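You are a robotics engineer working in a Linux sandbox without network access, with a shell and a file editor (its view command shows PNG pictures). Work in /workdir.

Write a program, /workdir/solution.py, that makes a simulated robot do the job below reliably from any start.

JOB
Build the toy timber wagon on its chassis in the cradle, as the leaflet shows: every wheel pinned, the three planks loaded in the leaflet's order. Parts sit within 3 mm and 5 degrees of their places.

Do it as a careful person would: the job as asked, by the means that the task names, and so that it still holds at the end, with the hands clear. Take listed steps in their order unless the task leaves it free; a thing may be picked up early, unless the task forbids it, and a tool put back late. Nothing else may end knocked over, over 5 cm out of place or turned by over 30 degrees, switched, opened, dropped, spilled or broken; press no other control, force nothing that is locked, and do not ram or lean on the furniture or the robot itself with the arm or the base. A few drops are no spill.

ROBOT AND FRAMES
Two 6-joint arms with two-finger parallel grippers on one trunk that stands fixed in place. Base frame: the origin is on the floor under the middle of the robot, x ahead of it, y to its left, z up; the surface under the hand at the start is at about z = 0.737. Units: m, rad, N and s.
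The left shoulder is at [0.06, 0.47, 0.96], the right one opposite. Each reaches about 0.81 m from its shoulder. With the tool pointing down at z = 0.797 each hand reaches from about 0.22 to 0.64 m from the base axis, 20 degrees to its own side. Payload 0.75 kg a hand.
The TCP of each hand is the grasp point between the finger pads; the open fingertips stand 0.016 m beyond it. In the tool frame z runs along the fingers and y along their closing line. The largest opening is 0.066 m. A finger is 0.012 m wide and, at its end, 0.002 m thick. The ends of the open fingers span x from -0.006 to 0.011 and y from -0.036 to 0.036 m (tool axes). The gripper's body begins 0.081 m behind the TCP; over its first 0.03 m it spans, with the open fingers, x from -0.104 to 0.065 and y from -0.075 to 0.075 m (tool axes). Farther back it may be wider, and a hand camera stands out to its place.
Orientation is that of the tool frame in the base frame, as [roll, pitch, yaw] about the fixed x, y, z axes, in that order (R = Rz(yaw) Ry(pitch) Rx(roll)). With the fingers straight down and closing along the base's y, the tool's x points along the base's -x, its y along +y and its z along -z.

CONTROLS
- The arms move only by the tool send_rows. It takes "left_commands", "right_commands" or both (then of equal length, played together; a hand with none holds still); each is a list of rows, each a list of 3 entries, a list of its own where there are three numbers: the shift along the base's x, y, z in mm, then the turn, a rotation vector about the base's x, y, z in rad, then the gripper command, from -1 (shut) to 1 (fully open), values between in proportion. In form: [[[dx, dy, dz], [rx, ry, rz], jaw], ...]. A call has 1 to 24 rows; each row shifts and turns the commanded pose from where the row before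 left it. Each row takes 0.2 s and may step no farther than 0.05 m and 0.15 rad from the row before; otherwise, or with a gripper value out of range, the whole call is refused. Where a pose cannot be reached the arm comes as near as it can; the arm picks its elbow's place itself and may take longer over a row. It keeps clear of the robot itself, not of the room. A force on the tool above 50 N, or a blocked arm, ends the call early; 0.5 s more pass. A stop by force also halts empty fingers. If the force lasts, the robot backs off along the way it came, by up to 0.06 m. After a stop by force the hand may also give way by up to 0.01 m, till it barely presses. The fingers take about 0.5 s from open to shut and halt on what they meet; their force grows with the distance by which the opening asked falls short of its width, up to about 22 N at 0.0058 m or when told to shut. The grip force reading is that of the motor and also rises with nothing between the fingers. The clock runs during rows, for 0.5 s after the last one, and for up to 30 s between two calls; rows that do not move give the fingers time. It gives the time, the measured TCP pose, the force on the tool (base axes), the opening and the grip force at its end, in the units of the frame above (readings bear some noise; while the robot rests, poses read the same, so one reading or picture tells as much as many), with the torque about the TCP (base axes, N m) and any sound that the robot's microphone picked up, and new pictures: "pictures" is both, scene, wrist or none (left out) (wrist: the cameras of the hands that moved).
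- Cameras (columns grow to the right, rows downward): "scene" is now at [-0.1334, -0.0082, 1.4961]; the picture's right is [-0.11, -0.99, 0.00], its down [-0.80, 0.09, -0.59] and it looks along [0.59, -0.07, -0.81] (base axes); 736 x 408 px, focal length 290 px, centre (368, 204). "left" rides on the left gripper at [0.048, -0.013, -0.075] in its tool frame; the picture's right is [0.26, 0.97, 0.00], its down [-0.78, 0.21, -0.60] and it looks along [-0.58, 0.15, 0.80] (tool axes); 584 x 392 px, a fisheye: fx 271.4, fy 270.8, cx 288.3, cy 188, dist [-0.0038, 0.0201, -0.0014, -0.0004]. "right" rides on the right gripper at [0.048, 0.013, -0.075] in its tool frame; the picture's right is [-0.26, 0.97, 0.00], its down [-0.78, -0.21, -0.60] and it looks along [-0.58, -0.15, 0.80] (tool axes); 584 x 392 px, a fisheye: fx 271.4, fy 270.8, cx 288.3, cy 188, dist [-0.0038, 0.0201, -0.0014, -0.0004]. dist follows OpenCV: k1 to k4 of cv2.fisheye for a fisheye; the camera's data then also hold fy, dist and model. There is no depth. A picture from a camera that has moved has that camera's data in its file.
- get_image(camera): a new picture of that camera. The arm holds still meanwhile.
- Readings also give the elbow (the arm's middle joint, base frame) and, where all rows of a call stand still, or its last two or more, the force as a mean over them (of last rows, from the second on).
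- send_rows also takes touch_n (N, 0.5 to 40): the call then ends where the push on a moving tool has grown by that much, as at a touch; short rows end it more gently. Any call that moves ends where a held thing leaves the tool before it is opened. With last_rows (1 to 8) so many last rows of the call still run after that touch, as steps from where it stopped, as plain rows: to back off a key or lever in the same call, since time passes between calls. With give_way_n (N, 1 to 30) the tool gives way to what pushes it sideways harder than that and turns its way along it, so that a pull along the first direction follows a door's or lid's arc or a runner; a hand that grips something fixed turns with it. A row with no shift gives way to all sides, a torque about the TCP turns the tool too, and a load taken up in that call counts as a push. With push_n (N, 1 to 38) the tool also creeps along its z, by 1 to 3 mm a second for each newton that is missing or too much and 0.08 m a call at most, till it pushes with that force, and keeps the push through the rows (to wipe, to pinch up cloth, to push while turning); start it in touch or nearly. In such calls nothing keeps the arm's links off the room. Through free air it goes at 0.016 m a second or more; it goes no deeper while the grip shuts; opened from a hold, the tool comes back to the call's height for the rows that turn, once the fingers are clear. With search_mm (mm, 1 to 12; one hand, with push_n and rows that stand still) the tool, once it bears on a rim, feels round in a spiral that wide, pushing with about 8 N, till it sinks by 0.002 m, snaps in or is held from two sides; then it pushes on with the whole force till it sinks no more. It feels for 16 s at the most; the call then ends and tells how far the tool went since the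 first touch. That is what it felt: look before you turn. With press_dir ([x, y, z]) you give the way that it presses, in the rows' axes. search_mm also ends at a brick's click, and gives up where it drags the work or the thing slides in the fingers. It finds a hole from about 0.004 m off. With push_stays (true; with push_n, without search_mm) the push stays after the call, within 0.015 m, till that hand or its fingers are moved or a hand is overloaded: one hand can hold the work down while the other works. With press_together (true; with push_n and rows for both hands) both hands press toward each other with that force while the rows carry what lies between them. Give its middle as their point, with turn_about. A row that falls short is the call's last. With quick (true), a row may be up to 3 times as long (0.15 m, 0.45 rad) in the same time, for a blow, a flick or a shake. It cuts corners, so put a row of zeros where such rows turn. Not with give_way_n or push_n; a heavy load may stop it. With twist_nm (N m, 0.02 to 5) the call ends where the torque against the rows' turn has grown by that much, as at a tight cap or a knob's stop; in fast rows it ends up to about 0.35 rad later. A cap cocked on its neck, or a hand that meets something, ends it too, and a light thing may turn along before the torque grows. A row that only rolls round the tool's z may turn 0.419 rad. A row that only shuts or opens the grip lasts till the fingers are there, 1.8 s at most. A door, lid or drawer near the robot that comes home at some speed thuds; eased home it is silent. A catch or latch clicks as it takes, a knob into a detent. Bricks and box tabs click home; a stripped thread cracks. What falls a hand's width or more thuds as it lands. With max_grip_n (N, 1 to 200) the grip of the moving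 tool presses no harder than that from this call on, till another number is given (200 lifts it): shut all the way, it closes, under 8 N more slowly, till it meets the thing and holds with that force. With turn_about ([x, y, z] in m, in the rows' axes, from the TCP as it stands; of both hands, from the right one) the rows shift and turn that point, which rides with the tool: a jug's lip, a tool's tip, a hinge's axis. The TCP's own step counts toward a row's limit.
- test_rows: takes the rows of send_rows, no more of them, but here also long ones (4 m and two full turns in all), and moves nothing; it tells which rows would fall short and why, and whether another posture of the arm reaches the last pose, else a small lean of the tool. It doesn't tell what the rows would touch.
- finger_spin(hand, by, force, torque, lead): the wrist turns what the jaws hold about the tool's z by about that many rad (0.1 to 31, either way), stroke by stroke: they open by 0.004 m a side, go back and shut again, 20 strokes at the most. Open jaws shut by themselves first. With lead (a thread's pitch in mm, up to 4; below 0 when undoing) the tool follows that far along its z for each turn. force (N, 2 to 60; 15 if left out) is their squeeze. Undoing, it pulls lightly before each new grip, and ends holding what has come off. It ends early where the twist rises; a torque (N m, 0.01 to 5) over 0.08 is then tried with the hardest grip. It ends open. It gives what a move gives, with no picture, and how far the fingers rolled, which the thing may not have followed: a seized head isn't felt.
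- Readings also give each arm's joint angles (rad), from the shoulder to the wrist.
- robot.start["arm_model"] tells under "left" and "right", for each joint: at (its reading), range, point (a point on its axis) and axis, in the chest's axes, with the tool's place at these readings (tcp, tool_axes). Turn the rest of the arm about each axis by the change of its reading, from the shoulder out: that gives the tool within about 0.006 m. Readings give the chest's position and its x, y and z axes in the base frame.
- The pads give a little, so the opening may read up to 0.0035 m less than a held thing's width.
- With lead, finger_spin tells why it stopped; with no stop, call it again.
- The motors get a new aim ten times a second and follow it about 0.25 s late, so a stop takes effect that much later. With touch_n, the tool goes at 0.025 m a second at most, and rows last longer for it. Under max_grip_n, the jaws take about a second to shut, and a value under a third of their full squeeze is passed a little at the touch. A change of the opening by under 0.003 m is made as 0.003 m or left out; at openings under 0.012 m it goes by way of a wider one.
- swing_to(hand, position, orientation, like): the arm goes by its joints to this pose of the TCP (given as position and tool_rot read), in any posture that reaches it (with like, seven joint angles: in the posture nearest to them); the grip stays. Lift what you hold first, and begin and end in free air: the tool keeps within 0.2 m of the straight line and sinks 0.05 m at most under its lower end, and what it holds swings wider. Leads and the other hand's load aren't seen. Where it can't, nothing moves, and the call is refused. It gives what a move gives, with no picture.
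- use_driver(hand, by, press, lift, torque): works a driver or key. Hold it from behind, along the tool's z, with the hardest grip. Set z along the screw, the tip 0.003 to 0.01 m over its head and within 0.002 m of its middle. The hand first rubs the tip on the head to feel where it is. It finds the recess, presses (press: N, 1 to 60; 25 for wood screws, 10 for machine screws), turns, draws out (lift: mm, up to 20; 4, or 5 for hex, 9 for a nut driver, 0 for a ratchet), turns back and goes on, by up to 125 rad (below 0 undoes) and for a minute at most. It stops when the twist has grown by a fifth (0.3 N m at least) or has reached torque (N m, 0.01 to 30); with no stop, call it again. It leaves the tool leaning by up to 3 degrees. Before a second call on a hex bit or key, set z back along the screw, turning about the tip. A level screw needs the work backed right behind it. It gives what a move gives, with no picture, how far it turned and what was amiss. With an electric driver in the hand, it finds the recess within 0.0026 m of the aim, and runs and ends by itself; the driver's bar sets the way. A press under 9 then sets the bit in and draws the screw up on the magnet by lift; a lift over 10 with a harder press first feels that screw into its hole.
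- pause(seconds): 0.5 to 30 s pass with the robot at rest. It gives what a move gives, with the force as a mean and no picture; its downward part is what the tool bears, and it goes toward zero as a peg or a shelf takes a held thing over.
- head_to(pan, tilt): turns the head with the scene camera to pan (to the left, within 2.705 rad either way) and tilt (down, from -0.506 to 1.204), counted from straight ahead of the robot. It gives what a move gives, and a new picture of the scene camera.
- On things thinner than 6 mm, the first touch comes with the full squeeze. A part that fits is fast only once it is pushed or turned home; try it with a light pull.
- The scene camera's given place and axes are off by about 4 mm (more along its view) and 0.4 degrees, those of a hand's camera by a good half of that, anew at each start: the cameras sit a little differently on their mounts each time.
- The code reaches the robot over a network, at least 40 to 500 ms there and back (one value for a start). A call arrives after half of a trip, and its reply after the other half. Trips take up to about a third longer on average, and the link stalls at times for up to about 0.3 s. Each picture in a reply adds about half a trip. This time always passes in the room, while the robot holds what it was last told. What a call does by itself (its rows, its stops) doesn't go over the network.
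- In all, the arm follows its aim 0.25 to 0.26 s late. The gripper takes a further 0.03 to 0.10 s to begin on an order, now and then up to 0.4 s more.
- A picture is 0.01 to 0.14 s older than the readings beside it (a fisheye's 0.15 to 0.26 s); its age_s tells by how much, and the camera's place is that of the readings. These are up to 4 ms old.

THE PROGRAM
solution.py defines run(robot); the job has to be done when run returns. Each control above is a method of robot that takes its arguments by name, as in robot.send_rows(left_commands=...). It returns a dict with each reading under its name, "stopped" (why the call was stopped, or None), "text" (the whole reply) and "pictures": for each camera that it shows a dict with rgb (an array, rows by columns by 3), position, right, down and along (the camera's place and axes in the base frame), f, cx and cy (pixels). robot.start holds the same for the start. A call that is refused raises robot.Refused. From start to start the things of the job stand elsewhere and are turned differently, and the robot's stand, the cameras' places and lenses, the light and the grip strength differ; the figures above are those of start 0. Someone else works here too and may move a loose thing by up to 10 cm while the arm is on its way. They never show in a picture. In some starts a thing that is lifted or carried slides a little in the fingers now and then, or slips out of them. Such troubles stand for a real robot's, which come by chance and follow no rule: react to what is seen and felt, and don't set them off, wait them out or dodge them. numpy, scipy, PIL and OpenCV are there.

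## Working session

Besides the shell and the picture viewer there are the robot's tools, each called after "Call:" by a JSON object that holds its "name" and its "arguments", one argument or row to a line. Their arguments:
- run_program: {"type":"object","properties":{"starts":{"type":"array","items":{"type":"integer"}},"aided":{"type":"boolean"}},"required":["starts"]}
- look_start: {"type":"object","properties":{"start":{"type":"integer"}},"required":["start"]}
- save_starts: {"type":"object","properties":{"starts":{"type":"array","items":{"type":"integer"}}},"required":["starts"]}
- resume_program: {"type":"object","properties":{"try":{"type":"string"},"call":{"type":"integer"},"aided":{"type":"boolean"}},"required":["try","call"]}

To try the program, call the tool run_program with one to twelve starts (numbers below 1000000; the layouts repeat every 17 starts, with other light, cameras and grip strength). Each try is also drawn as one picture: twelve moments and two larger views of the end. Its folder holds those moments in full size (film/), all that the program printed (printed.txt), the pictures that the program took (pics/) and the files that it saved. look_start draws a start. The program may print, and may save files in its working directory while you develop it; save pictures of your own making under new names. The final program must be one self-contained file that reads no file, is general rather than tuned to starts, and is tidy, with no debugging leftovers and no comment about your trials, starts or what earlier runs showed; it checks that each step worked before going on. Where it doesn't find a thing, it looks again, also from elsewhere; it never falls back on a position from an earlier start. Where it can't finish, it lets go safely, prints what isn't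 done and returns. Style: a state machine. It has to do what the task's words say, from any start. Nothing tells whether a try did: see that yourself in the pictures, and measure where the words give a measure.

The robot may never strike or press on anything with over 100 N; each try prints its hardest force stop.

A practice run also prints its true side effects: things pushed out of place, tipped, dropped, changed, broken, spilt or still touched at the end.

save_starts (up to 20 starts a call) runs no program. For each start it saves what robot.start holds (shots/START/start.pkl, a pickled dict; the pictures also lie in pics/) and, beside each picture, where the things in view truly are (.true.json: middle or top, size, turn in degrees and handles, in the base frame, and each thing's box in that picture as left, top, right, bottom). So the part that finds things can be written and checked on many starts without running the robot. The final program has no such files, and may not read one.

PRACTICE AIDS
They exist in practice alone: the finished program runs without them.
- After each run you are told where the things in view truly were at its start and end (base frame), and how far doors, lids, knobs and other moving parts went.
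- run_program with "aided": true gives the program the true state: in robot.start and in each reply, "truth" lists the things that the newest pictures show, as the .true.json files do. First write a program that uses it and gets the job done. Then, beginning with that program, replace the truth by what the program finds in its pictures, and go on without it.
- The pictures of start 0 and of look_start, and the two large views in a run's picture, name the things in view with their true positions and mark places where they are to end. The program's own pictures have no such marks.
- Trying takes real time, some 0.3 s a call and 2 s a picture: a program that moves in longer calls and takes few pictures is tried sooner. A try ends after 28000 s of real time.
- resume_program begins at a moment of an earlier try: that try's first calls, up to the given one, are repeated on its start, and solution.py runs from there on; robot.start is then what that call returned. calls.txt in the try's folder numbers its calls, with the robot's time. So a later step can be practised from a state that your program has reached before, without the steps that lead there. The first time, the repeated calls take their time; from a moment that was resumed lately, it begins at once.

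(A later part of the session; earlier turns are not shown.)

```bash
cd /workdir && cat src/30_vision.py src/40_kin.py src/45_site.py
```

```text
# ---------------------------------------------------------------- fitting models to pictures

class View:
    """A picture, its lens and the pose of its camera in the work frame."""

    def __init__(self, picture):
        self.rgb = np.asarray(picture["rgb"], np.float32)
        self.focal = np.array([picture["f"], picture.get("fy", picture["f"])])
        self.middle = np.array([picture["cx"], picture["cy"]]) - 0.5
        self.dist = picture["dist"] if picture.get("model") == "fisheye" else None
        axes = np.array([picture["right"], picture["down"], picture["along"]]).T
        self.told = pose(np.array(picture["position"]) * 1000, Rotation.from_matrix(axes).as_matrix())
        self.pose = self.told
        self.riders = []
        r, g, b = np.moveaxis(np.log(self.rgb + 14), 2, 0)
        self.tint = np.dstack([0.3 * r + 0.5 * g + 0.2 * b, r - g, b - g])
        self.blurs = {}

    @property
    def hand(self):
        """The bodies that ride with the camera, in the work frame."""
        return [body.moved(self.pose @ body.pose) for body in self.riders]

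    def soft(self, sigma):
        if sigma not in self.blurs:
            self.blurs[sigma] = cv2.GaussianBlur(self.tint, (0, 0), sigma)
        return self.blurs[sigma]

    def bend(self, t):
        k, s = self.dist, t * t
        return 1 + s * (k[0] + s * (k[1] + s * (k[2] + s * k[3])))

    def pixels(self, points):
        P = (points - self.pose[:3, 3]) @ self.pose[:3, :3]
        if self.dist is None:
            return self.middle + self.focal * P[..., :2] / np.maximum(P[..., 2:], 1e-3)
        r = norm(P[..., :2]) + 1e-9
        t = np.minimum(np.arctan2(r, P[..., 2]), 1.7)
        return self.middle + self.focal * P[..., :2] * (t * self.bend(t) / r)[..., None]

    def rays(self, pixels):
        xy = (pixels - self.middle) / self.focal
        r = norm(xy)[..., None] + 1e-9
        t = np.arctan(r) if self.dist is None else r / self.bend(r / self.bend(r / self.bend(r)))
        return np.concatenate([xy / r * np.sin(t), np.cos(t)], -1) @ self.pose[:3, :3].T

    def on_level(self, pixels, z):
        rays = self.rays(pixels)
        return self.pose[:3, 3] + rays * ((z - self.pose[2, 3]) / np.minimum(rays[..., 2], -1e-3))[..., None]

    def shows(self, pixels, margin=4):
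        size = np.array(self.rgb.shape[1::-1])
        inside = ((pixels > margin) & (pixels < size - 1 - margin)).all(-1)
        return inside if self.dist is None else inside & (norm(pixels - self.middle) < LENS_CIRCLE - margin)


def sample(image, pixels):
    grid = np.asarray(pixels, np.float32)
    if not grid.size:
        return np.zeros(grid.shape[:-1] + image.shape[2:], image.dtype)
    if grid.ndim == 2:
        return sample(image, grid[None])[0]
    return cv2.remap(image, grid, None, cv2.INTER_LINEAR, borderMode=cv2.BORDER_REPLICATE)


def cast(eye, rays, bodies):
    """What each ray meets first: its distance, paint, surface normal and the number of the body."""
    depth, normal = np.full(len(rays), np.inf), np.zeros((len(rays), 3))
    paint, owner = np.full(len(rays), PAINT["room"]), np.full(len(rays), -1)
    for number, body in enumerate(bodies):
        start, local = apply(inv(body.pose), eye), rays @ body.pose[:3, :3]
        for solid in body.solids:
            to = solid.centre - start
            graze = to @ to - solid.radius ** 2
            near = np.flatnonzero(local @ to > (np.sqrt(graze) if graze > 0 else -np.inf))
            if len(near):
                t, n = solid.hit(start, local[near])
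                first = t < depth[near]
                i = near[first]
                depth[i], normal[i] = t[first], n[first] @ body.pose[:3, :3].T
                paint[i], owner[i] = PAINT[solid.paint], number
    return depth, paint, normal, owner


class Edges:
    """Points on the edges of some bodies that a view should show, with the step in colour at each."""

    def __init__(self, view, bodies, others, spacing=4.0):
        eye, self.view = view.pose[:3, 3], view
        points, tangents, source = [], [], []
        for number, body in enumerate(bodies):
            start = apply(inv(body.pose), eye)
            for piece, solid in enumerate(body.solids):
                step = spacing * max(norm(solid.centre - start), solid.radius) / view.focal[0]
                P, D = map(np.concatenate, zip(*solid.outline(start, step)))
                points.append(apply(body.pose, P))
                tangents.append(D @ body.pose[:3, :3].T)
                source.append(np.tile((number, piece), (len(P), 1)))
        P, D, source = map(np.concatenate, (points, tangents, source))
        keep = view.shows(view.pixels(P))
        P, D, source = P[keep], D[keep], source[keep]
        uv, far = view.pixels(P), norm(P - eye)
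        across = unit(view.pixels(P + 0.05 * D) - uv)[:, ::-1] * (1, -1)
        rays = view.rays((uv + np.array([-0.6, 0.6, -2.5, 2.5])[:, None, None] * across).reshape(-1, 2))
        found = cast(eye, np.vstack([rays, unit(P - eye)]), list(bodies) + list(others) + view.hand)
        depth, paint, normal, owner = (a.reshape(5, len(P), *a.shape[1:]) for a in found)
        crease = paint[0] == paint[1]
        step = TINTS[paint[1]] - TINTS[paint[0]]
        step[:, 0] += 0.5 * (np.maximum(normal[1, :, 2], 0) - np.maximum(normal[0, :, 2], 0))
        mine = ((owner[:2] >= 0) & (owner[:2] < len(bodies))).any(0)
        keep = mine & (depth[4] > far - 1.5) & (paint[:4] != PAINT["robot"]).all(0)
        keep &= ~crease | ((abs(step[:, 0]) > 0.2) & ((normal[0] * normal[1]).sum(1) < 0.5))
        keep &= (paint[:2] != PAINT["room"]).all(0) & ((paint[0] == paint[2]) | (paint[1] == paint[3]))
        step *= TINT_WEIGHT
        trust = np.clip(norm(step) / 0.35, 0.3, 1) * np.where(crease, 0.7, 1)
        self.points, self.across, self.source, self.trust = P[keep], across[keep], source[keep], trust[keep]
        self.probe = (unit(step) * TINT_WEIGHT / np.clip(norm(step), 0.2, 0.7)[:, None])[keep]

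    def slopes(self, frame):
        """How the points move in the picture under a small twist of the frame that carries them."""
        uv = self.view.pixels(self.points)
        axes, arm = frame[:3, :3].T, self.points - frame[:3, 3]
        moves = [(a, 1e-2) for a in axes] + [(np.cross(a, arm), 1e-4) for a in axes]
        return uv, np.stack([(self.view.pixels(self.points + m * e) - uv) / e for m, e in moves], -1)

    def agreement(self, uv, width, pick=slice(None)):
        """How well the expected steps show at these sets of pixels, from 0 to 1."""
        image, reach = self.view.soft(max(0.5 * width, 0.7)), width * self.across[pick]
        step = ((sample(image, uv + reach) - sample(image, uv - reach)) * self.probe[pick]).sum(-1)
        return np.clip(step, -0.3, 0.8) @ self.trust[pick] / (0.8 * self.trust[pick].sum())

    def match(self, uv, reach):
        """The distance across each edge to the step in the picture that fits it, and a weight for it."""
        t = np.arange(-reach - 2, reach + 2.01, 0.5)
        line = uv[:, None] + t[:, None] * self.across[:, None]
        beside = self.across[:, None, ::-1] * (1, -1)
        rgb, tint = (sum(sample(im, line + k * beside) for k in (-1, 0, 1)) / 3
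                     for im in (self.view.rgb, self.view.tint))
        slope = norm(rgb[:, 4:] + rgb[:, 3:-1] - rgb[:, 1:-3] - rgb[:, :-4])
        fit = ((tint[:, 6:] - tint[:, :-6]) * self.probe[:, None]).sum(-1)
        before, here, after, t = slope[:, :-2], slope[:, 1:-1], slope[:, 2:], t[3:-3]
        merit = np.clip(fit, 0, 0.8) * (here >= before) * (here > after) * (here > 9)
        i, j = np.arange(len(uv)), (merit * np.exp(-0.7 * (t / reach) ** 2)).argmax(1)
        bow = np.minimum(before[i, j] - 2 * here[i, j] + after[i, j], -1e-6)
        offset = t[j] + np.clip(0.25 * (before[i, j] - after[i, j]) / bow, -0.25, 0.25)
        return offset, self.trust * np.clip((merit[i, j] - 0.08) / 0.2, 0, 1)


class Fit:
    """Moves a group of bodies rigidly until their edges lie on those in the views.

    The spread says how far the group may be off (mm and degrees) along and about the axes of the frame.
    The result is the motion, the share of the edges that were found, and the covariance of the twist.
    """

    def __init__(self, views, bodies, others, frame, spread, spacing=4.0):
        self.views, self.bodies, self.others, self.frame, self.spacing = views, bodies, others, frame, spacing
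        self.spread = np.asarray(spread, float) * (1, 1, 1, DEG, DEG, DEG)
        self.twist, self.found, self.count, self.cov = np.zeros(6), 0.0, 0, np.diag(self.spread ** 2)
        self.score, self.rms = 0.0, np.inf

    @property
    def motion(self):
        return self.frame @ from_twist(self.twist) @ inv(self.frame)

    def edges(self, spacing):
        motion = self.motion
        sets = [Edges(v, [b.moved(motion @ b.pose) for b in self.bodies], self.others, spacing) for v in self.views]
        pivot = pose(apply(self.frame, self.twist[:3]), self.frame[:3, :3])
        return [(e, *e.slopes(pivot)) for e in sets if len(e.points) > 5]

    def advance(self, d):
        self.twist = np.r_[self.twist[:3] + d[:3], rotvec(rot(d[3:]) @ rot(self.twist[3:]))]

    def search(self, tries=500):
        """Finds the rough place by drawing twists, ever closer around the best ones."""
        sets, mean, cov = self.edges(1.5 * self.spacing), np.zeros(6), np.diag(self.spread ** 2)
        if not sets:
            return self
        picks = [RNG.permutation(len(uv))[:260] for _, uv, _ in sets]
        for _ in range(10):
            blur = np.sqrt(np.median(np.einsum("nij,jk,nik->n", sets[0][2], cov, sets[0][2])))
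            width = min((1.5, 2.5, 4.0, 7.0), key=lambda w: abs(np.log(w / (0.45 * blur + 0.1))))
            d = RNG.multivariate_normal(mean, cov, tries)
            d[0] = mean
            score = np.mean([e.agreement(uv[i] + np.moveaxis(J[i] @ d.T, 2, 0), width, i)
                             for (e, uv, J), i in zip(sets, picks)], 0)
            best = d[np.argsort(0.004 * (((d + self.twist) / self.spread) ** 2).sum(1) - score)[:tries // 25]]
            mean = best[:len(best) // 2].mean(0)
            cov = 0.85 * (best - mean).T @ (best - mean) / len(best) + 0.15 * cov
            if blur < 2:
                break
        self.advance(mean)
        return self

    def refine(self, reaches=(5, 2.5)):
        """Least squares on the distances between the model's edges and the picture's."""
        for reach in reaches:
            sets, d = self.edges(self.spacing), np.zeros(6)
            if not sets:
                self.found = self.count = 0
                return self
            A = np.vstack([np.einsum("ni,nij->nj", e.across, J) for e, _, J in sets])
            for band in (reach, 0.6 * reach):
                offset, weight = map(np.concatenate, zip(*[e.match(uv + J @ d, reach) for e, uv, J in sets]))
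                offset += A @ d
                for _ in range(5):
                    w = weight / (1 + ((offset - A @ d) / (0.6 * band)) ** 2) ** 2
                    H = (A.T * w) @ A + np.diag(self.spread ** -2)
                    d = np.linalg.solve(H, (A.T * w) @ offset - self.twist / self.spread ** 2)
            good = (abs(offset - A @ d) < 1.2) * weight
            self.count, self.found = good.sum(), good.sum() / sum(e.trust.sum() for e, _, _ in sets)
            self.rms = np.sqrt(good @ (offset - A @ d) ** 2 / (good.sum() + 1e-9))
            self.score = np.mean([e.agreement(uv + J @ d, 1.5) for e, uv, J in sets])
            self.cov = np.linalg.inv(H)
            self.advance(d)
        return self


# ---------------------------------------------------------------- the arms' kinematics

JOINTS = [0, 1, 3, 4, 5, 6]


def spin(axis, a):
    """Rotations about the y (1) or z (2) axis by an array of angles."""
    i, j = (axis + 1) % 3, (axis + 2) % 3
    R = np.zeros(np.shape(a) + (3, 3))
    R[..., axis, axis] = 1
    R[..., i, i] = R[..., j, j] = np.cos(a)
    R[..., j, i], R[..., i, j] = np.sin(a), -np.sin(a)
    return R


class Chain:
    """Waist, shoulder, elbow and a ball wrist. With all angles zero the arm points straight up."""
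    AXES = (2, 1, 1, 2, 1, 2)

    def __init__(self, model, chest):
        T, points, axes = pose(np.array(chest) * 1000), [], []
        for j in JOINTS:
            point, axis = np.array(model["point"][j]) * 1000, unit(np.array(model["axis"][j]))
            points.append(apply(T, point))
            axes.append(T[:3, :3] @ axis)
            T = T @ about(point, rot(-axis * model["at"][j]))
        self.signs = np.array([np.sign(axis[i]) for axis, i in zip(axes, self.AXES)])
        self.low, self.high = np.sort(np.array(model["range"])[JOINTS] * self.signs[:, None]).T
        self.shoulder, self.upper = points[1], (points[2] - points[1]) * (1, 0, 1)
        self.fore = norm(points[4] - points[2])
        self.hand = norm(apply(T, np.array(model["tcp"]) * 1000) - points[4])

    def links(self, q):
        """The rotation after each joint, and the places of the elbow, the wrist and the TCP."""
        R = list(itertools.accumulate((spin(axis, q[..., j]) for j, axis in enumerate(self.AXES)), np.matmul))
        elbow = self.shoulder + R[1] @ self.upper
        wrist = elbow + R[2][..., 2] * self.fore
        return R, elbow, wrist, wrist + R[5][..., 2] * self.hand

    def forward(self, q):
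        R, _, _, tcp = self.links(q)
        T = np.zeros(q.shape[:-1] + (4, 4))
        T[..., :3, :3], T[..., :3, 3], T[..., 3, 3] = R[5], tcp, 1
        return T

    def jacobian(self, q, link=2):
        """How the joints move the elbow (0), the wrist (1) or the TCP (2)."""
        R, *points = self.links(q)
        axes = np.array([r[:, i] for r, i in zip(R, self.AXES)]) * (np.arange(6) < (2, 3, 6)[link])[:, None]
        pivots = np.array([self.shoulder] * 2 + [points[0]] + [points[1]] * 3)
        return np.vstack([np.cross(axes, points[link] - pivots).T, axes.T])

    def inverse(self, T):
        """Joint angles for tool poses, elbow up and wrist bent forward, and the reach left to spare."""
        to = T[..., :3, 3] - T[..., :3, 2] * self.hand - self.shoulder
        upper, far = norm(self.upper), norm(to)
        crank = np.arctan2(self.upper[0], self.upper[2])
        bend = np.arccos(np.clip((far ** 2 - upper ** 2 - self.fore ** 2) / (2 * upper * self.fore), -1, 1))
        lean = np.arccos(to[..., 2] / far) - np.arctan2(self.fore * np.sin(bend), upper + self.fore * np.cos(bend))
        waist = np.arctan2(to[..., 1], to[..., 0])
        W = np.swapaxes(spin(2, waist) @ spin(1, lean + bend), -1, -2) @ T[..., :3, :3]
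        q = np.stack([waist, lean - crank, bend + crank, np.arctan2(W[..., 1, 2], W[..., 0, 2]),
                      np.arccos(np.clip(W[..., 2, 2], -1, 1)), np.arctan2(W[..., 2, 1], -W[..., 2, 0])], -1)
        return q, upper + self.fore - far

    def spare(self, q):
        bend = np.maximum(q[..., 2] - np.arctan2(self.upper[0], self.upper[2]), 0)
        return (norm(self.upper) + self.fore) * (1 - np.cos(bend / 2))

    def read(self, reply, side):
        """The joint angles of a reply, sharpened by the TCP's position, which is given more finely."""
        q = np.array(reply[side + "_joint angles"])[JOINTS] * self.signs
        T = self.forward(q)
        R = Rotation.from_euler("xyz", reply[side + "_tool_rot"]).as_matrix()
        miss = np.r_[np.array(reply[side + "_position"]) * 1000 - T[:3, 3], rotvec(R @ T[:3, :3].T)]
        weight = np.array([1e-2, 1e-2, 1e-2, 1, 1, 1])
        J = self.jacobian(q) * weight[:, None]
        return q + np.linalg.solve(J.T @ J + np.eye(6), J.T @ (miss * weight))


# ---------------------------------------------------------------- what is known of the workplace

class Setback(Exception):
    """A step did not work out."""


class Site:
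    """The jig's place in the base frame, and everything on and around it in the work frame."""

    def __init__(self, frame, scale):
        self.frame = self.first_frame = frame
        self.resize(scale)

    def resize(self, scale):
        self.scale = scale
        self.jig, self.chassis = Body("jig", jig_solids(scale), pose()), Body("chassis", chassis_solids(scale), pose())
        self.seats, self.parts = kit(scale)

    def room(self):
        base = inv(self.frame)
        return [Body("room", room_solids(), base @ self.first_frame), Body("stand", stand_solids(), base)]

    def known(self, *but):
        return [b for b in [self.jig, self.chassis] + self.parts if b.pose is not None and b not in but]

    def scene(self, *but):
        return self.known(*but) + self.room()

    def wagon(self):
        return [self.chassis] + [part for part in self.parts if part.seat and part.pose is not None]

    def loose(self, kind=None):
        return [part for part in self.parts if not part.seat and kind in (None, part.kind)]

    def home(self, seat):
        return self.chassis.pose @ seat.place

    def floor(self, point, *but):
        """The height of whatever lies under a point."""
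        return 200 - min(cast(np.r_[point[:2], 200], -Z[None], self.scene(*but))[0][0], 200 - BENCH)


class Relief:
    """A height map of the workplace, which tells how near points come to the bodies in it."""
    CORNER, SPAN = np.array([-520, -660]), np.array([860, 1320])

    def __init__(self, bodies, cell=1, radii=(0, 1, 2, 3, 5, 8, 12, 17)):
        self.cell, self.size = cell, self.SPAN // cell
        height = np.full(self.size, -100, np.float32)
        for body in bodies:
            for solid in body.solids:
                eye = apply(body.pose, solid.centre) + 1e5 * Z
                start = apply(inv(body.pose), eye)
                rim = self.cells(apply(body.pose, np.vstack([points for points, _ in solid.outline(start, 3)])))
                (i0, j0), (i1, j1) = rim.min(0), rim.max(0) + 1
                grid = np.moveaxis(np.mgrid[i0:i1, j0:j1, 0:1], 0, -1).reshape(-1, 3) * cell + (*self.CORNER, 0)
                rays = unit(grid - eye)
                top = eye[2] + rays[:, 2] * solid.hit(start, rays @ body.pose[:3, :3])[0]
                height[i0:i1, j0:j1] = np.maximum(height[i0:i1, j0:j1], top.reshape(i1 - i0, -1))
        layers = [height]
        for more in np.diff((0,) + radii) // cell:
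            layers.append(cv2.dilate(layers[-1], cv2.getStructuringElement(cv2.MORPH_ELLIPSE, (2 * more + 1,) * 2)))
        self.layers, self.beside = np.dstack(layers[1:]), np.float32(np.add(radii, (0,) + radii[:-1]) / 2)

    def cells(self, points):
        return np.clip(np.rint((points[..., :2] - self.CORNER) / self.cell).astype(int), 0, self.size - 1)

    def above(self, points):
        """How high the points lie over everything within each of the radii."""
        cells = self.cells(points)
        return points[..., 2:].astype(np.float32) - self.layers[cells[..., 0], cells[..., 1]]

    def clearance(self, points):
        return np.sqrt((np.maximum(self.above(points), 0) ** 2 + self.beside ** 2).min(-1))
```

```bash
cd /workdir && cat src/50_arm.py src/60_survey.py src/65_find.py
```

```text
# ---------------------------------------------------------------- moving an arm

@functools.cache
def hand_skin(side, gap):
    """Points all over the left (1) or right (-1) hand, in the tool frame."""
    return np.vstack([solid.skin((15, 25, 4)) for solid in finger_solids(gap)]
                     + [solid.skin((15, 15, 15)) for solid in palm_solids(gap) + housing_solids(-side)])


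class Arm:
    """One arm: where its hand is in the work frame, what it holds, and how it is moved.

    The joints are soft: to move, each has to be led by its sag and by its friction.
    """
    GIVE = 1e-3 / np.array([80, 240, 220, 70, 115, 25])
    WEIGHTS = (3.7, 5.2, 3.1)
    FRICTION, LOAD_FRICTION = np.array([4.9, 2.8, 5.4, 1.9, 1.2, 2.9]) * 1e-3, np.array([0, 0.52, 0.16, 0, 0.2, 0])

    def __init__(self, robot, side, site):
        self.robot, self.side, self.site, self.sign = robot, side, site, 1 if side == "left" else -1
        self.chain = Chain(robot.start["arm_model"][side], robot.start["chest position"])
        self.offsets, self.fix, self.trim = np.zeros(6), np.zeros(6), np.zeros(3)
        self.jaw, self.held, self.in_hand = WIDEST, None, None
        self.note(robot.start)
        self.command = self.chain.forward(self.q)
        self.mount = inv(self.command) @ View(robot.start["pictures"][side]).told

    def note(self, reply):
        self.reply, self.q = reply, self.chain.read(reply, self.side)
        self.gap = reply[self.side + "_finger_gap"] * 1000
        force = reply.get(self.side + "_mean force") or reply[self.side + "_ft_force"]
        self.force = np.array(force) @ self.site.frame[:3, :3]

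    @property
    def tool(self):
        return self.tool_at(self.q)

    def tool_at(self, q):
        T = inv(self.site.frame) @ self.chain.forward(q + self.offsets)
        T[..., :3, 3], T[..., :3, :3] = T[..., :3, 3] + self.fix[:3], rot(self.fix[3:]) @ T[..., :3, :3]
        return T

    def seen_at(self, tool):
        """Takes note of where the tool was seen to be."""
        self.fix = np.zeros(6)
        told = self.tool
        self.fix = np.r_[tool[:3, 3] - told[:3, 3], rotvec(tool[:3, :3] @ told[:3, :3].T)]

    def joints_for(self, tool):
        """The joint readings at which the tool has these poses, and the reach left to spare."""
        T = tool.copy()
        T[..., :3, 3], T[..., :3, :3] = T[..., :3, 3] - self.fix[:3], rot(-self.fix[3:]) @ T[..., :3, :3]
        q, spare = self.chain.inverse(self.site.frame @ T)
        q = q - self.offsets
        return q, np.minimum(spare, self.chain.spare(q))

    def strain(self, tool):
        """How awkward these tool poses are for the arm; endless where it cannot work in them."""
        q, spare = self.joints_for(tool)
        wrist = self.chain.links(q)[2] - self.chain.shoulder
        room = np.minimum(q - self.chain.low, self.chain.high - q)
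        return (2 * ramp(spare, 75, 10) + ramp(q[..., 4], 0.65, 0.28) + ramp(q[..., 4], 1.5, 1.95)
                + ramp(room[..., [3, 5]].min(-1), 0.7, 0.25) + ramp(room[..., 1], 0.15, 0.03)
                + ramp(norm(wrist[..., :2]), 230, 150) + 0.02 * (q[..., 3] ** 2 + q[..., 5] ** 2))

    def burden(self, q):
        """The sag of each joint under the arm's weight, and the lead that overcomes its friction."""
        sag = self.GIVE * sum(weight * self.chain.jacobian(q, link)[2] for link, weight in enumerate(self.WEIGHTS))
        return sag, self.FRICTION + self.LOAD_FRICTION * abs(sag)

    def rows(self, path, push=ORIGIN):
        """Rows that lead the joints along a path, in the end pressing with a force (N, in the work frame)."""
        sag, friction = self.burden(self.q)
        slack = np.clip((self.chain.inverse(pose(-self.trim) @ self.command)[0] - self.q - sag) / friction, -1, 1)
        commands = []
        for last, q in zip([self.q, *path], path):
            (sag, friction), slack = self.burden(q), np.clip(slack + (q - last) / 0.0015, -1, 1)
            commands.append(q + sag + slack * friction)
        strain = self.GIVE * (self.chain.jacobian(path[-1])[:3].T @ self.site.frame[:3, :3] @ push)
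        commands += [commands[-1] + strain * share for share in np.linspace(0, 1, int(norm(push) / 3 + 1.9))[1:]]
        rows = []
        for goal in pose(self.trim) @ self.chain.forward(np.array(commands)):
            twist = rotvec(goal[:3, :3] @ self.command[:3, :3].T)
            count = int(max(norm((goal - self.command)[:3, 3]) / 49, norm(twist) / 0.147)) + 1
            for left in range(count, 0, -1):
                shift, step = np.round((goal - self.command)[:3, 3] / left, 1), np.round(twist / count, 4)
                self.command = pose(self.command[:3, 3] + shift, rot(step) @ self.command[:3, :3])
                rows.append([shift.tolist(), step.tolist(), self.jaw / WIDEST * 2 - 1])
        return rows

    def still(self, count):
        return [[[0, 0, 0], [0, 0, 0], self.jaw / WIDEST * 2 - 1]] * count

    def follow(self, path, free=True, push=ORIGIN):
        """Moves along a joint path. What a free move falls short by is partly made up for in the next."""
        play({self: self.rows(path, push) + self.still(1)})
        if free:
            miss = (self.chain.forward(path[-1]) - self.chain.forward(self.q))[:3, 3]
            self.trim = np.clip(0.9 * self.trim + 0.35 * miss, -5, 5)

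    def straight(self, goals, pace):
        """A joint path that takes the tool straight from goal to goal, by some mm a row."""
        poses, here = [], self.tool
        for goal in goals:
            n = int(max(norm(goal[:3, 3] - here[:3, 3]), 150 * norm(rotvec(inv(here) @ goal))) / pace) + 1
            poses += [blend(here, goal, (i + 1) / n) for i in range(n)]
            here = goal
        path, spare = self.joints_for(np.array(poses))
        if spare.min() < 1 or abs(np.diff(np.vstack([self.q, path]), axis=0)).max() > 0.6:
            raise Setback(f"the {self.side} arm cannot go straight there")
        return path

    def move(self, *goals, pace=8, free=True, push=ORIGIN):
        self.follow(self.straight(goals, pace), free, push)

    def reach(self, goal, tolerance, free=True):
        """Moves to a pose, and again while it misses by more than the tolerance along the tool's axes."""
        for _ in range(3):
            self.move(goal, pace=5, free=free)
            if (abs((inv(self.tool) @ goal)[:3, 3]) < tolerance).all():
                break

    def raised(self, q, lift):
        """Joints that put the TCP higher by the arm alone, so that it never runs out of reach."""
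        for _ in range(int(lift / 10) + 1):
            J = self.chain.jacobian(q)[:3, :3]
            q = q + np.r_[np.linalg.solve(J.T @ J + 100 * np.eye(3), J[2] * lift / (int(lift / 10) + 1)), ORIGIN]
        return q

    def travel(self, goal):
        """Goes to a tool pose by the joints, over everything that is in the way."""
        self.fix = np.zeros(6)
        target, points = self.joints_for(goal)[0], hand_skin(self.sign, round(max(self.gap, self.jaw)))
        if self.held:
            points = np.vstack([points, apply(self.in_hand, self.held.kind.hull)])
        relief = Relief(self.site.scene(), 4, (16,))
        steps = norm((target - self.q) * (17, 15, 11, 8, 9, 8)) * (1.3 if self.held else 1)
        way = self.q + np.outer(ease(int(steps) + 3), target - self.q)
        for lift in range(0, 240, 15):
            path = np.array([self.raised(q, lift) for q in way])
            if relief.above(apply(self.tool_at(path), points)).min() > 10:
                break
        heights = np.linspace(0, lift, lift // 25 + 2)[:-1] if lift else []
        self.follow([self.raised(self.q, h) for h in heights[1:]] + list(path)
                    + [self.raised(target, h) for h in heights[::-1]])

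    def grip(self, opening):
        self.jaw = float(np.clip(opening, 0, WIDEST))
        play({self: self.still(4)})

    def rest_pose(self):
        return inv(self.site.frame) @ self.chain.forward(np.array([0.15 * self.sign, -0.25, 1.85, 0, 1.45, 0]))

    def rest(self):
        """Takes the arm out of the way."""
        if norm(self.tool[:3, 3] - self.rest_pose()[:3, 3]) > 40:
            self.travel(self.rest_pose())

    def swing_aside(self):
        """The first move, which also makes the commanded pose known."""
        goal = self.site.frame @ self.rest_pose()
        q = self.chain.inverse(goal)[0]
        try:
            self.note(self.robot.swing_to(hand=self.side, position=(goal[:3, 3] / 1000).tolist(),
                                          orientation=Rotation.from_matrix(goal[:3, :3]).as_euler("xyz").tolist(),
                                          like=np.insert(q * self.chain.signs, 2, 0).tolist()))
            self.command = goal
        except self.robot.Refused:
            self.rest()

    def picture(self):
        view = View(self.robot.get_image(camera=self.side)["pictures"][self.side])
        view.pose = self.tool @ self.mount
        view.riders = [Body("hand", finger_solids(self.gap, grow=0.3) + palm_solids(self.gap), inv(self.mount))]
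        if self.held:
            view.riders.append(self.held.moved(inv(self.mount) @ self.in_hand))
        return view


def ease(count):
    return (1 - np.cos(np.linspace(0, np.pi, count))) / 2


def play(rows, **options):
    """Sends rows to one arm or to both."""
    count = max(map(len, rows.values()))
    rows = {arm: own + arm.still(count - len(own)) for arm, own in rows.items()}
    for part in np.array_split(np.arange(count), -(-count // 24)):
        commands = {arm.side + "_commands": [own[i] for i in part] for arm, own in rows.items()}
        reply = next(iter(rows)).robot.send_rows(**commands, **options)
        for arm in rows:
            arm.note(reply)
            if reply["stopped"]:
                arm.command = arm.chain.forward(arm.q)
        if reply["stopped"]:
            raise Setback(reply["stopped"])


# ---------------------------------------------------------------- finding the jig and calibrating the arms

BOARD_LEVEL, USUAL_SCALE = 749, 0.965


def rough_site(view):
    """The jig as the scene camera shows it, or None. The blue chassis gives the first guess."""
    base_pose, tint = view.told, view.soft(1.5)
    view.pose = base_pose
    ground = view.on_level(np.moveaxis(np.indices(tint.shape[:2])[::-1], 0, -1), BOARD_LEVEL + 55)
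    near = (abs(ground[..., 0] - 520) < 330) & (abs(ground[..., 1]) < 450)
    blue = tint[..., 2] - tint[..., 1]
    count, _, stats, centres = cv2.connectedComponentsWithStats(np.uint8(near & (blue > 0.5 * (blue * near).max())))
    best = None
    for blob in 1 + np.argsort(-stats[1:, cv2.CC_STAT_AREA])[:2]:
        view.pose = base_pose
        middle = view.on_level(centres[blob], BOARD_LEVEL + 55)
        for yaw in range(-24, 25, 8):
            site = Site(pose(middle) @ turn(Z, yaw) @ pose((-18, 0, -55)), USUAL_SCALE)
            view.pose = inv(site.frame) @ base_pose
            for spread in ((12, 8, 15, 0.2, 0.2, 5), (6, 3, 10, 0.2, 0.2, 1)):
                fit = Fit([view], site.known(), site.room(), pose(), spread, 3).search().refine((3, 2))
                view.pose = inv(fit.motion) @ view.pose
            if fit.found > 0.45 and (best is None or fit.score > best[0]):
                best = fit.score, base_pose @ inv(view.pose)
        if best:
            eye, frame = base_pose[:3, 3], best[1]
            stretch = (BOARD_LEVEL - eye[2]) / (frame[2, 3] - eye[2])
            return Site(level(eye + (frame[:3, 3] - eye) * stretch, heading(frame)), USUAL_SCALE * stretch)
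    return None


def heading(T):
    return np.arctan2(T[1, 0], T[0, 0])


def level(point, yaw):
    return pose(point, rot(yaw * Z))


def locate(site, view, pivot, spreads, *but):
    """Corrects the pose of a view by the known things in it."""
    for shift, tilt in spreads:
        fit = Fit([view], site.known(*but), site.room() + [b for b in but if b.pose is not None], pivot,
                  [shift] * 3 + [tilt] * 3).search().refine()
        view.pose = inv(fit.motion) @ view.pose
    return fit


def viewpoint(arm, target, distance, tilt=0, lean=0, roll=0):
    """A pose in reach from which the hand camera has the target between the open fingertips, or None."""
    way = target - apply(inv(arm.site.frame), arm.chain.shoulder)
    sight = arm.mount[:3, 3] + unit(FINGERTIP - arm.mount[:3, 3]) * distance
    changes = np.array(list(itertools.product(range(-40, 80, 4), (1, 0.5, 0))))
    poses = np.array([level(target, np.arctan2(way[1], way[0])) @ turn(Y, 180 - tilt - more) @ turn(X, lean * share)
                      @ turn(Z, roll * share) @ pose(-sight) for more, share in changes])
    cost = arm.strain(poses) + (changes[:, 0] / 40) ** 2 + 1 - changes[:, 1] + ramp(poses[:, 2, 3], 110, 40)
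    return poses[cost.argmin()] if cost.min() < np.inf else None


def measure_mount(arm, views):
    """Where the camera sits on the hand, from the outline of the fingers."""
    backdrop = box("board", (-3000, 3000), (-3000, 3000), (200, 210)) + box("board", (-300, -290), (-3000, 3000), (-2000, 210))
    fingers, others = Body("fingers", finger_solids(arm.gap, "finger"), pose()), Body("rest", palm_solids(arm.gap) + backdrop, pose())
    copies = [copy.copy(view) for view in views]
    for view in copies:
        view.pose, view.riders = arm.mount, []
    fit = Fit(copies, [fingers], [others], arm.mount, (2, 2, 2, 0.25, 0.25, 0.25), 2).search().refine((4, 2, 2))
    return inv(fit.motion) @ arm.mount if fit.found > 0.3 else arm.mount


def calibrate(site, arms, sightings):
    """The jig's pose and scale and the joints' offsets that best explain where the hand cameras were seen."""
    def misses(x):
        out = [(x - guess) / spread]
        for arm, q, camera, weight in sightings:
            seen = level(x[:3], x[3]) @ pose(camera[:3, 3] * x[4], camera[:3, :3]) @ inv(arm.mount)
            told = arm.chain.forward(q + x[5:].reshape(2, 6)[arms.index(arm)])
            out.append(to_twist(inv(told) @ seen) * weight / np.repeat([1.3, 0.3 * DEG], 3))
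        return np.concatenate(out)

    guess = np.r_[site.first_frame[:3, 3], heading(site.first_frame), USUAL_SCALE, np.zeros(12)]
    spread = np.r_[20, 20, 20, 2 * DEG, 0.04, np.tile((0.7, 1, 1.5, 2.5, 2.5, 2.5), 2) * DEG]
    result = least_squares(misses, guess, x_scale=spread, loss="soft_l1", f_scale=2)
    site.frame = level(result.x[:3], result.x[3])
    site.resize(result.x[4])
    for arm, offsets in zip(arms, result.x[5:].reshape(2, 6)):
        arm.offsets = offsets
    return result


def survey(site, arms):
    """Tours the jig with both hand cameras, calibrates on the way, and gives the views."""
    stops = (((-20, 130), 380, -10, 0, 0), ((-120, 50), 290, 5, 20, 30), ((70, 170), 290, 0, -20, -35),
             ((50, 360), 300, -20, 10, 20), ((-110, 330), 300, -25, -15, -25), ((-60, 220), 240, 15, 25, -10))
    sightings, views = [], []
    for arm in arms:
        for number, ((x, y), distance, tilt, lean, roll) in enumerate(stops):
            goal = viewpoint(arm, np.array([x, y * arm.sign, 0]), distance, tilt, lean * arm.sign, roll * arm.sign)
            if goal is None:
                continue
            arm.travel(goal)
            view = arm.picture()
            guess = view.pose
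            for first in ((7, 3), (12, 5), (20, 7)):
                view.pose = guess
                fit = locate(site, view, arm.tool, (first, (4, 1.5)))
                if fit.found > 0.5 and fit.count > 60:
                    sightings.append((arm, arm.q, pose(view.pose[:3, 3] / site.scale, view.pose[:3, :3]), 1))
                    views.append(view)
                    calibrate(site, arms, sightings)
                    break
        own = [view for view, sighting in zip(views, sightings) if sighting[0] is arm]
        if len(own) < 3:
            raise Setback(f"the {arm.side} hand's camera did not find the jig")
        arm.mount = measure_mount(arm, own)
        arm.rest()
    calibrate(site, arms, sightings)
    site.first_frame = site.frame
    for view, (_, _, camera, _) in zip(views, sightings):
        view.pose = pose(camera[:3, 3] * site.scale, camera[:3, :3])
    return views


# ---------------------------------------------------------------- finding loose parts

class Backdrop:
    """What a view should show of the known things, so that a loose part stands out against it."""

    def __init__(self, view, bodies):
        rows, columns = view.tint.shape[:2]
        pixels = np.moveaxis(np.mgrid[0:rows:2, 0:columns:2][::-1], 0, -1) + 0.5
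        found = cast(view.pose[:3, 3], view.rays(pixels.reshape(-1, 2)), bodies + view.hand)
        self.depth, paint = (a.reshape(pixels.shape[:2]).repeat(2, 0).repeat(2, 1) for a in found[:2])
        paint[~view.shows(pixels).repeat(2, 0).repeat(2, 1)] = PAINT["robot"]
        self.hidden = cv2.dilate(np.uint8(paint <= PAINT["robot"]), np.ones((7, 7))) > 0
        self.view, self.paint, tint = view, paint, view.soft(0.7)
        seen = {p: np.median(tint[(paint == p) & ~self.hidden], 0)
                for p in np.flatnonzero(np.bincount(paint[~self.hidden]) > 150)}
        self.light = seen.get(PAINT["board"], TINTS[PAINT["board"]]) - TINTS[PAINT["board"]]
        self.tints = np.array([seen.get(p, own + self.light) for p, own in enumerate(TINTS)])

    def likeness(self, paint):
        """For each pixel, how much it looks like that paint and not like the backdrop, and if one can tell."""
        contrast = (TINTS[PAINT[paint]] + self.light - self.tints) * TINT_WEIGHT
        size, way = norm(contrast)[self.paint] + 1e-6, unit(contrast)[self.paint]
        change = (self.view.soft(0.7) - self.tints[self.paint]) * TINT_WEIGHT
        toward = (change * way).sum(-1)
        aside = norm(change - toward[..., None] * way) / (0.05 + 0.5 * np.maximum(toward, 0))
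        telling = cv2.erode(np.uint8((size > 0.2) & ~self.hidden), np.ones((3, 3))) > 0
        return np.float32(np.clip(2 * toward / size - 0.4, 0, 1) * np.exp(-0.5 * aside ** 4) * telling), telling


class Patch:
    """The pixels around a point, for telling how well a body there would match what stands out."""

    def __init__(self, backdrop, likeness, point, radius):
        view = backdrop.view
        self.eye, size = view.pose[:3, 3], radius * view.focal[0] / norm(point - view.pose[:3, 3])
        grid = np.moveaxis(np.mgrid[-size:size:max(size / 22, 1), -size:size:max(size / 22, 1)], 0, -1)
        pixels = np.rint(view.pixels(point) + grid)
        self.shape, self.used = grid.shape[:2], view.shows(pixels)
        column, row = pixels[self.used].astype(int).T
        self.rays, self.depth = view.rays(pixels[self.used]), backdrop.depth[row, column]
        self.like, self.telling = likeness[0][row, column], likeness[1][row, column]

    def match(self, body):
        """The contrast between the body's picture and the rim around it, and the share of it that shows."""
        depth, paint, _, _ = cast(self.eye, self.rays, [body])
        cover = np.zeros(self.shape, np.uint8)
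        cover[self.used] = np.isfinite(depth)
        rim = (cv2.dilate(cover, np.ones((7, 7))) > cover)[self.used] & self.telling
        inside = (depth < self.depth + 2) & self.telling & (paint != PAINT["hole"])
        if inside.sum() < 12:
            return 0.0, 0.0
        whole = not (cv2.dilate(cover, np.ones((3, 3))) > self.used).any()
        return (self.like[inside].sum() / (inside.sum() + self.like[rim].sum()),
                inside.sum() / cover.sum() * (1 if whole else 0.5))


def peaks(backdrop, likeness, kind):
    """Points over the bench where something of the kind's size and colour stands out."""
    view, cell = backdrop.view, 2
    grid = np.moveaxis(np.mgrid[-240:330:cell, -620:620:cell, 0:1], 0, -1)[:, :, 0] + kind.rests[0][:3, 3]
    pixels = view.pixels(grid)
    top = sample(likeness, pixels) * view.shows(pixels) * (norm(grid - view.pose[:3, 3]) < 450)
    size = np.prod(np.sort(kind.half)[1:]) ** 0.5 / 3 / cell
    top = cv2.GaussianBlur(top, (0, 0), size) - cv2.GaussianBlur(top, (0, 0), 3 * size)
    peak = (top == cv2.dilate(top, np.ones((int(4 * size),) * 2))) & (top > 0.22)
    return grid[peak][np.argsort(-top[peak])[:8]]


def settle(site, views, kind, place, spread, *but):
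    """Fits a part to the views, starting from a pose, with a spread in the work frame's axes."""
    fit = Fit(views, [Part(kind, place)], site.scene(*but), pose(place[:3, 3]), spread, 2.5).search(250).refine((3, 2))
    return fit.motion @ place, fit


def sightings_of(site, kind, backdrops):
    """Poses at which unaccounted parts of a kind seem to lie, the most convincing first."""
    likenesses, found = [backdrop.likeness(kind.paint) for backdrop in backdrops], []
    turns = [turn(Z, yaw) for yaw in range(0, 360, 15)]
    for backdrop, likeness in zip(backdrops, likenesses):
        view = backdrop.view
        for point in peaks(backdrop, likeness[0], kind):
            patch, guesses = Patch(backdrop, likeness, point, 1.25 * norm(kind.half)), []
            for rest in kind.rests:
                spots = [view.on_level(view.pixels(point), z + rest[2, 3]) for z in (0, BENCH, RACK_TOP)]
                spots = [p for p in spots if abs(site.floor(p) + rest[2, 3] - p[2]) < 3] or spots[:1]
                poses = [pose(p, (T @ rest)[:3, :3]) for p in spots
                         for T in (turns[:1] if kind.round and abs(rest[2, 2]) > 0.99 else turns)]
                guesses.append(max(((patch.match(Part(kind, T))[0], T) for T in poses), key=first))
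            for quality, place in guesses:
                if quality > max(0.3, 0.8 * max(map(first, guesses))):
                    place, fit = settle(site, [view], kind, place, (3, 3, 0.5, 1, 1, 10))
                    if fit.found > 0.45:
                        found.append(place)
    rated = []
    for place in found:
        quality, shown = np.array([Patch(b, like, place[:3, 3], 1.25 * norm(kind.half)).match(Part(kind, place))
                                   for b, like in zip(backdrops, likenesses)]).T
        weight = shown ** 2 * [(250 / norm(place[:3, 3] - b.view.pose[:3, 3])) ** 2 for b in backdrops]
        rated.append((quality @ weight / (weight.sum() + 0.15), place))
    chosen = []
    for quality, place in sorted(rated, key=first, reverse=True):
        if all(norm(place[:3, 3] - other[:3, 3]) > 2 * np.median(kind.half) for _, other in chosen):
            chosen.append((quality, place))
    return chosen


def first(pair):
    return pair[0]
```

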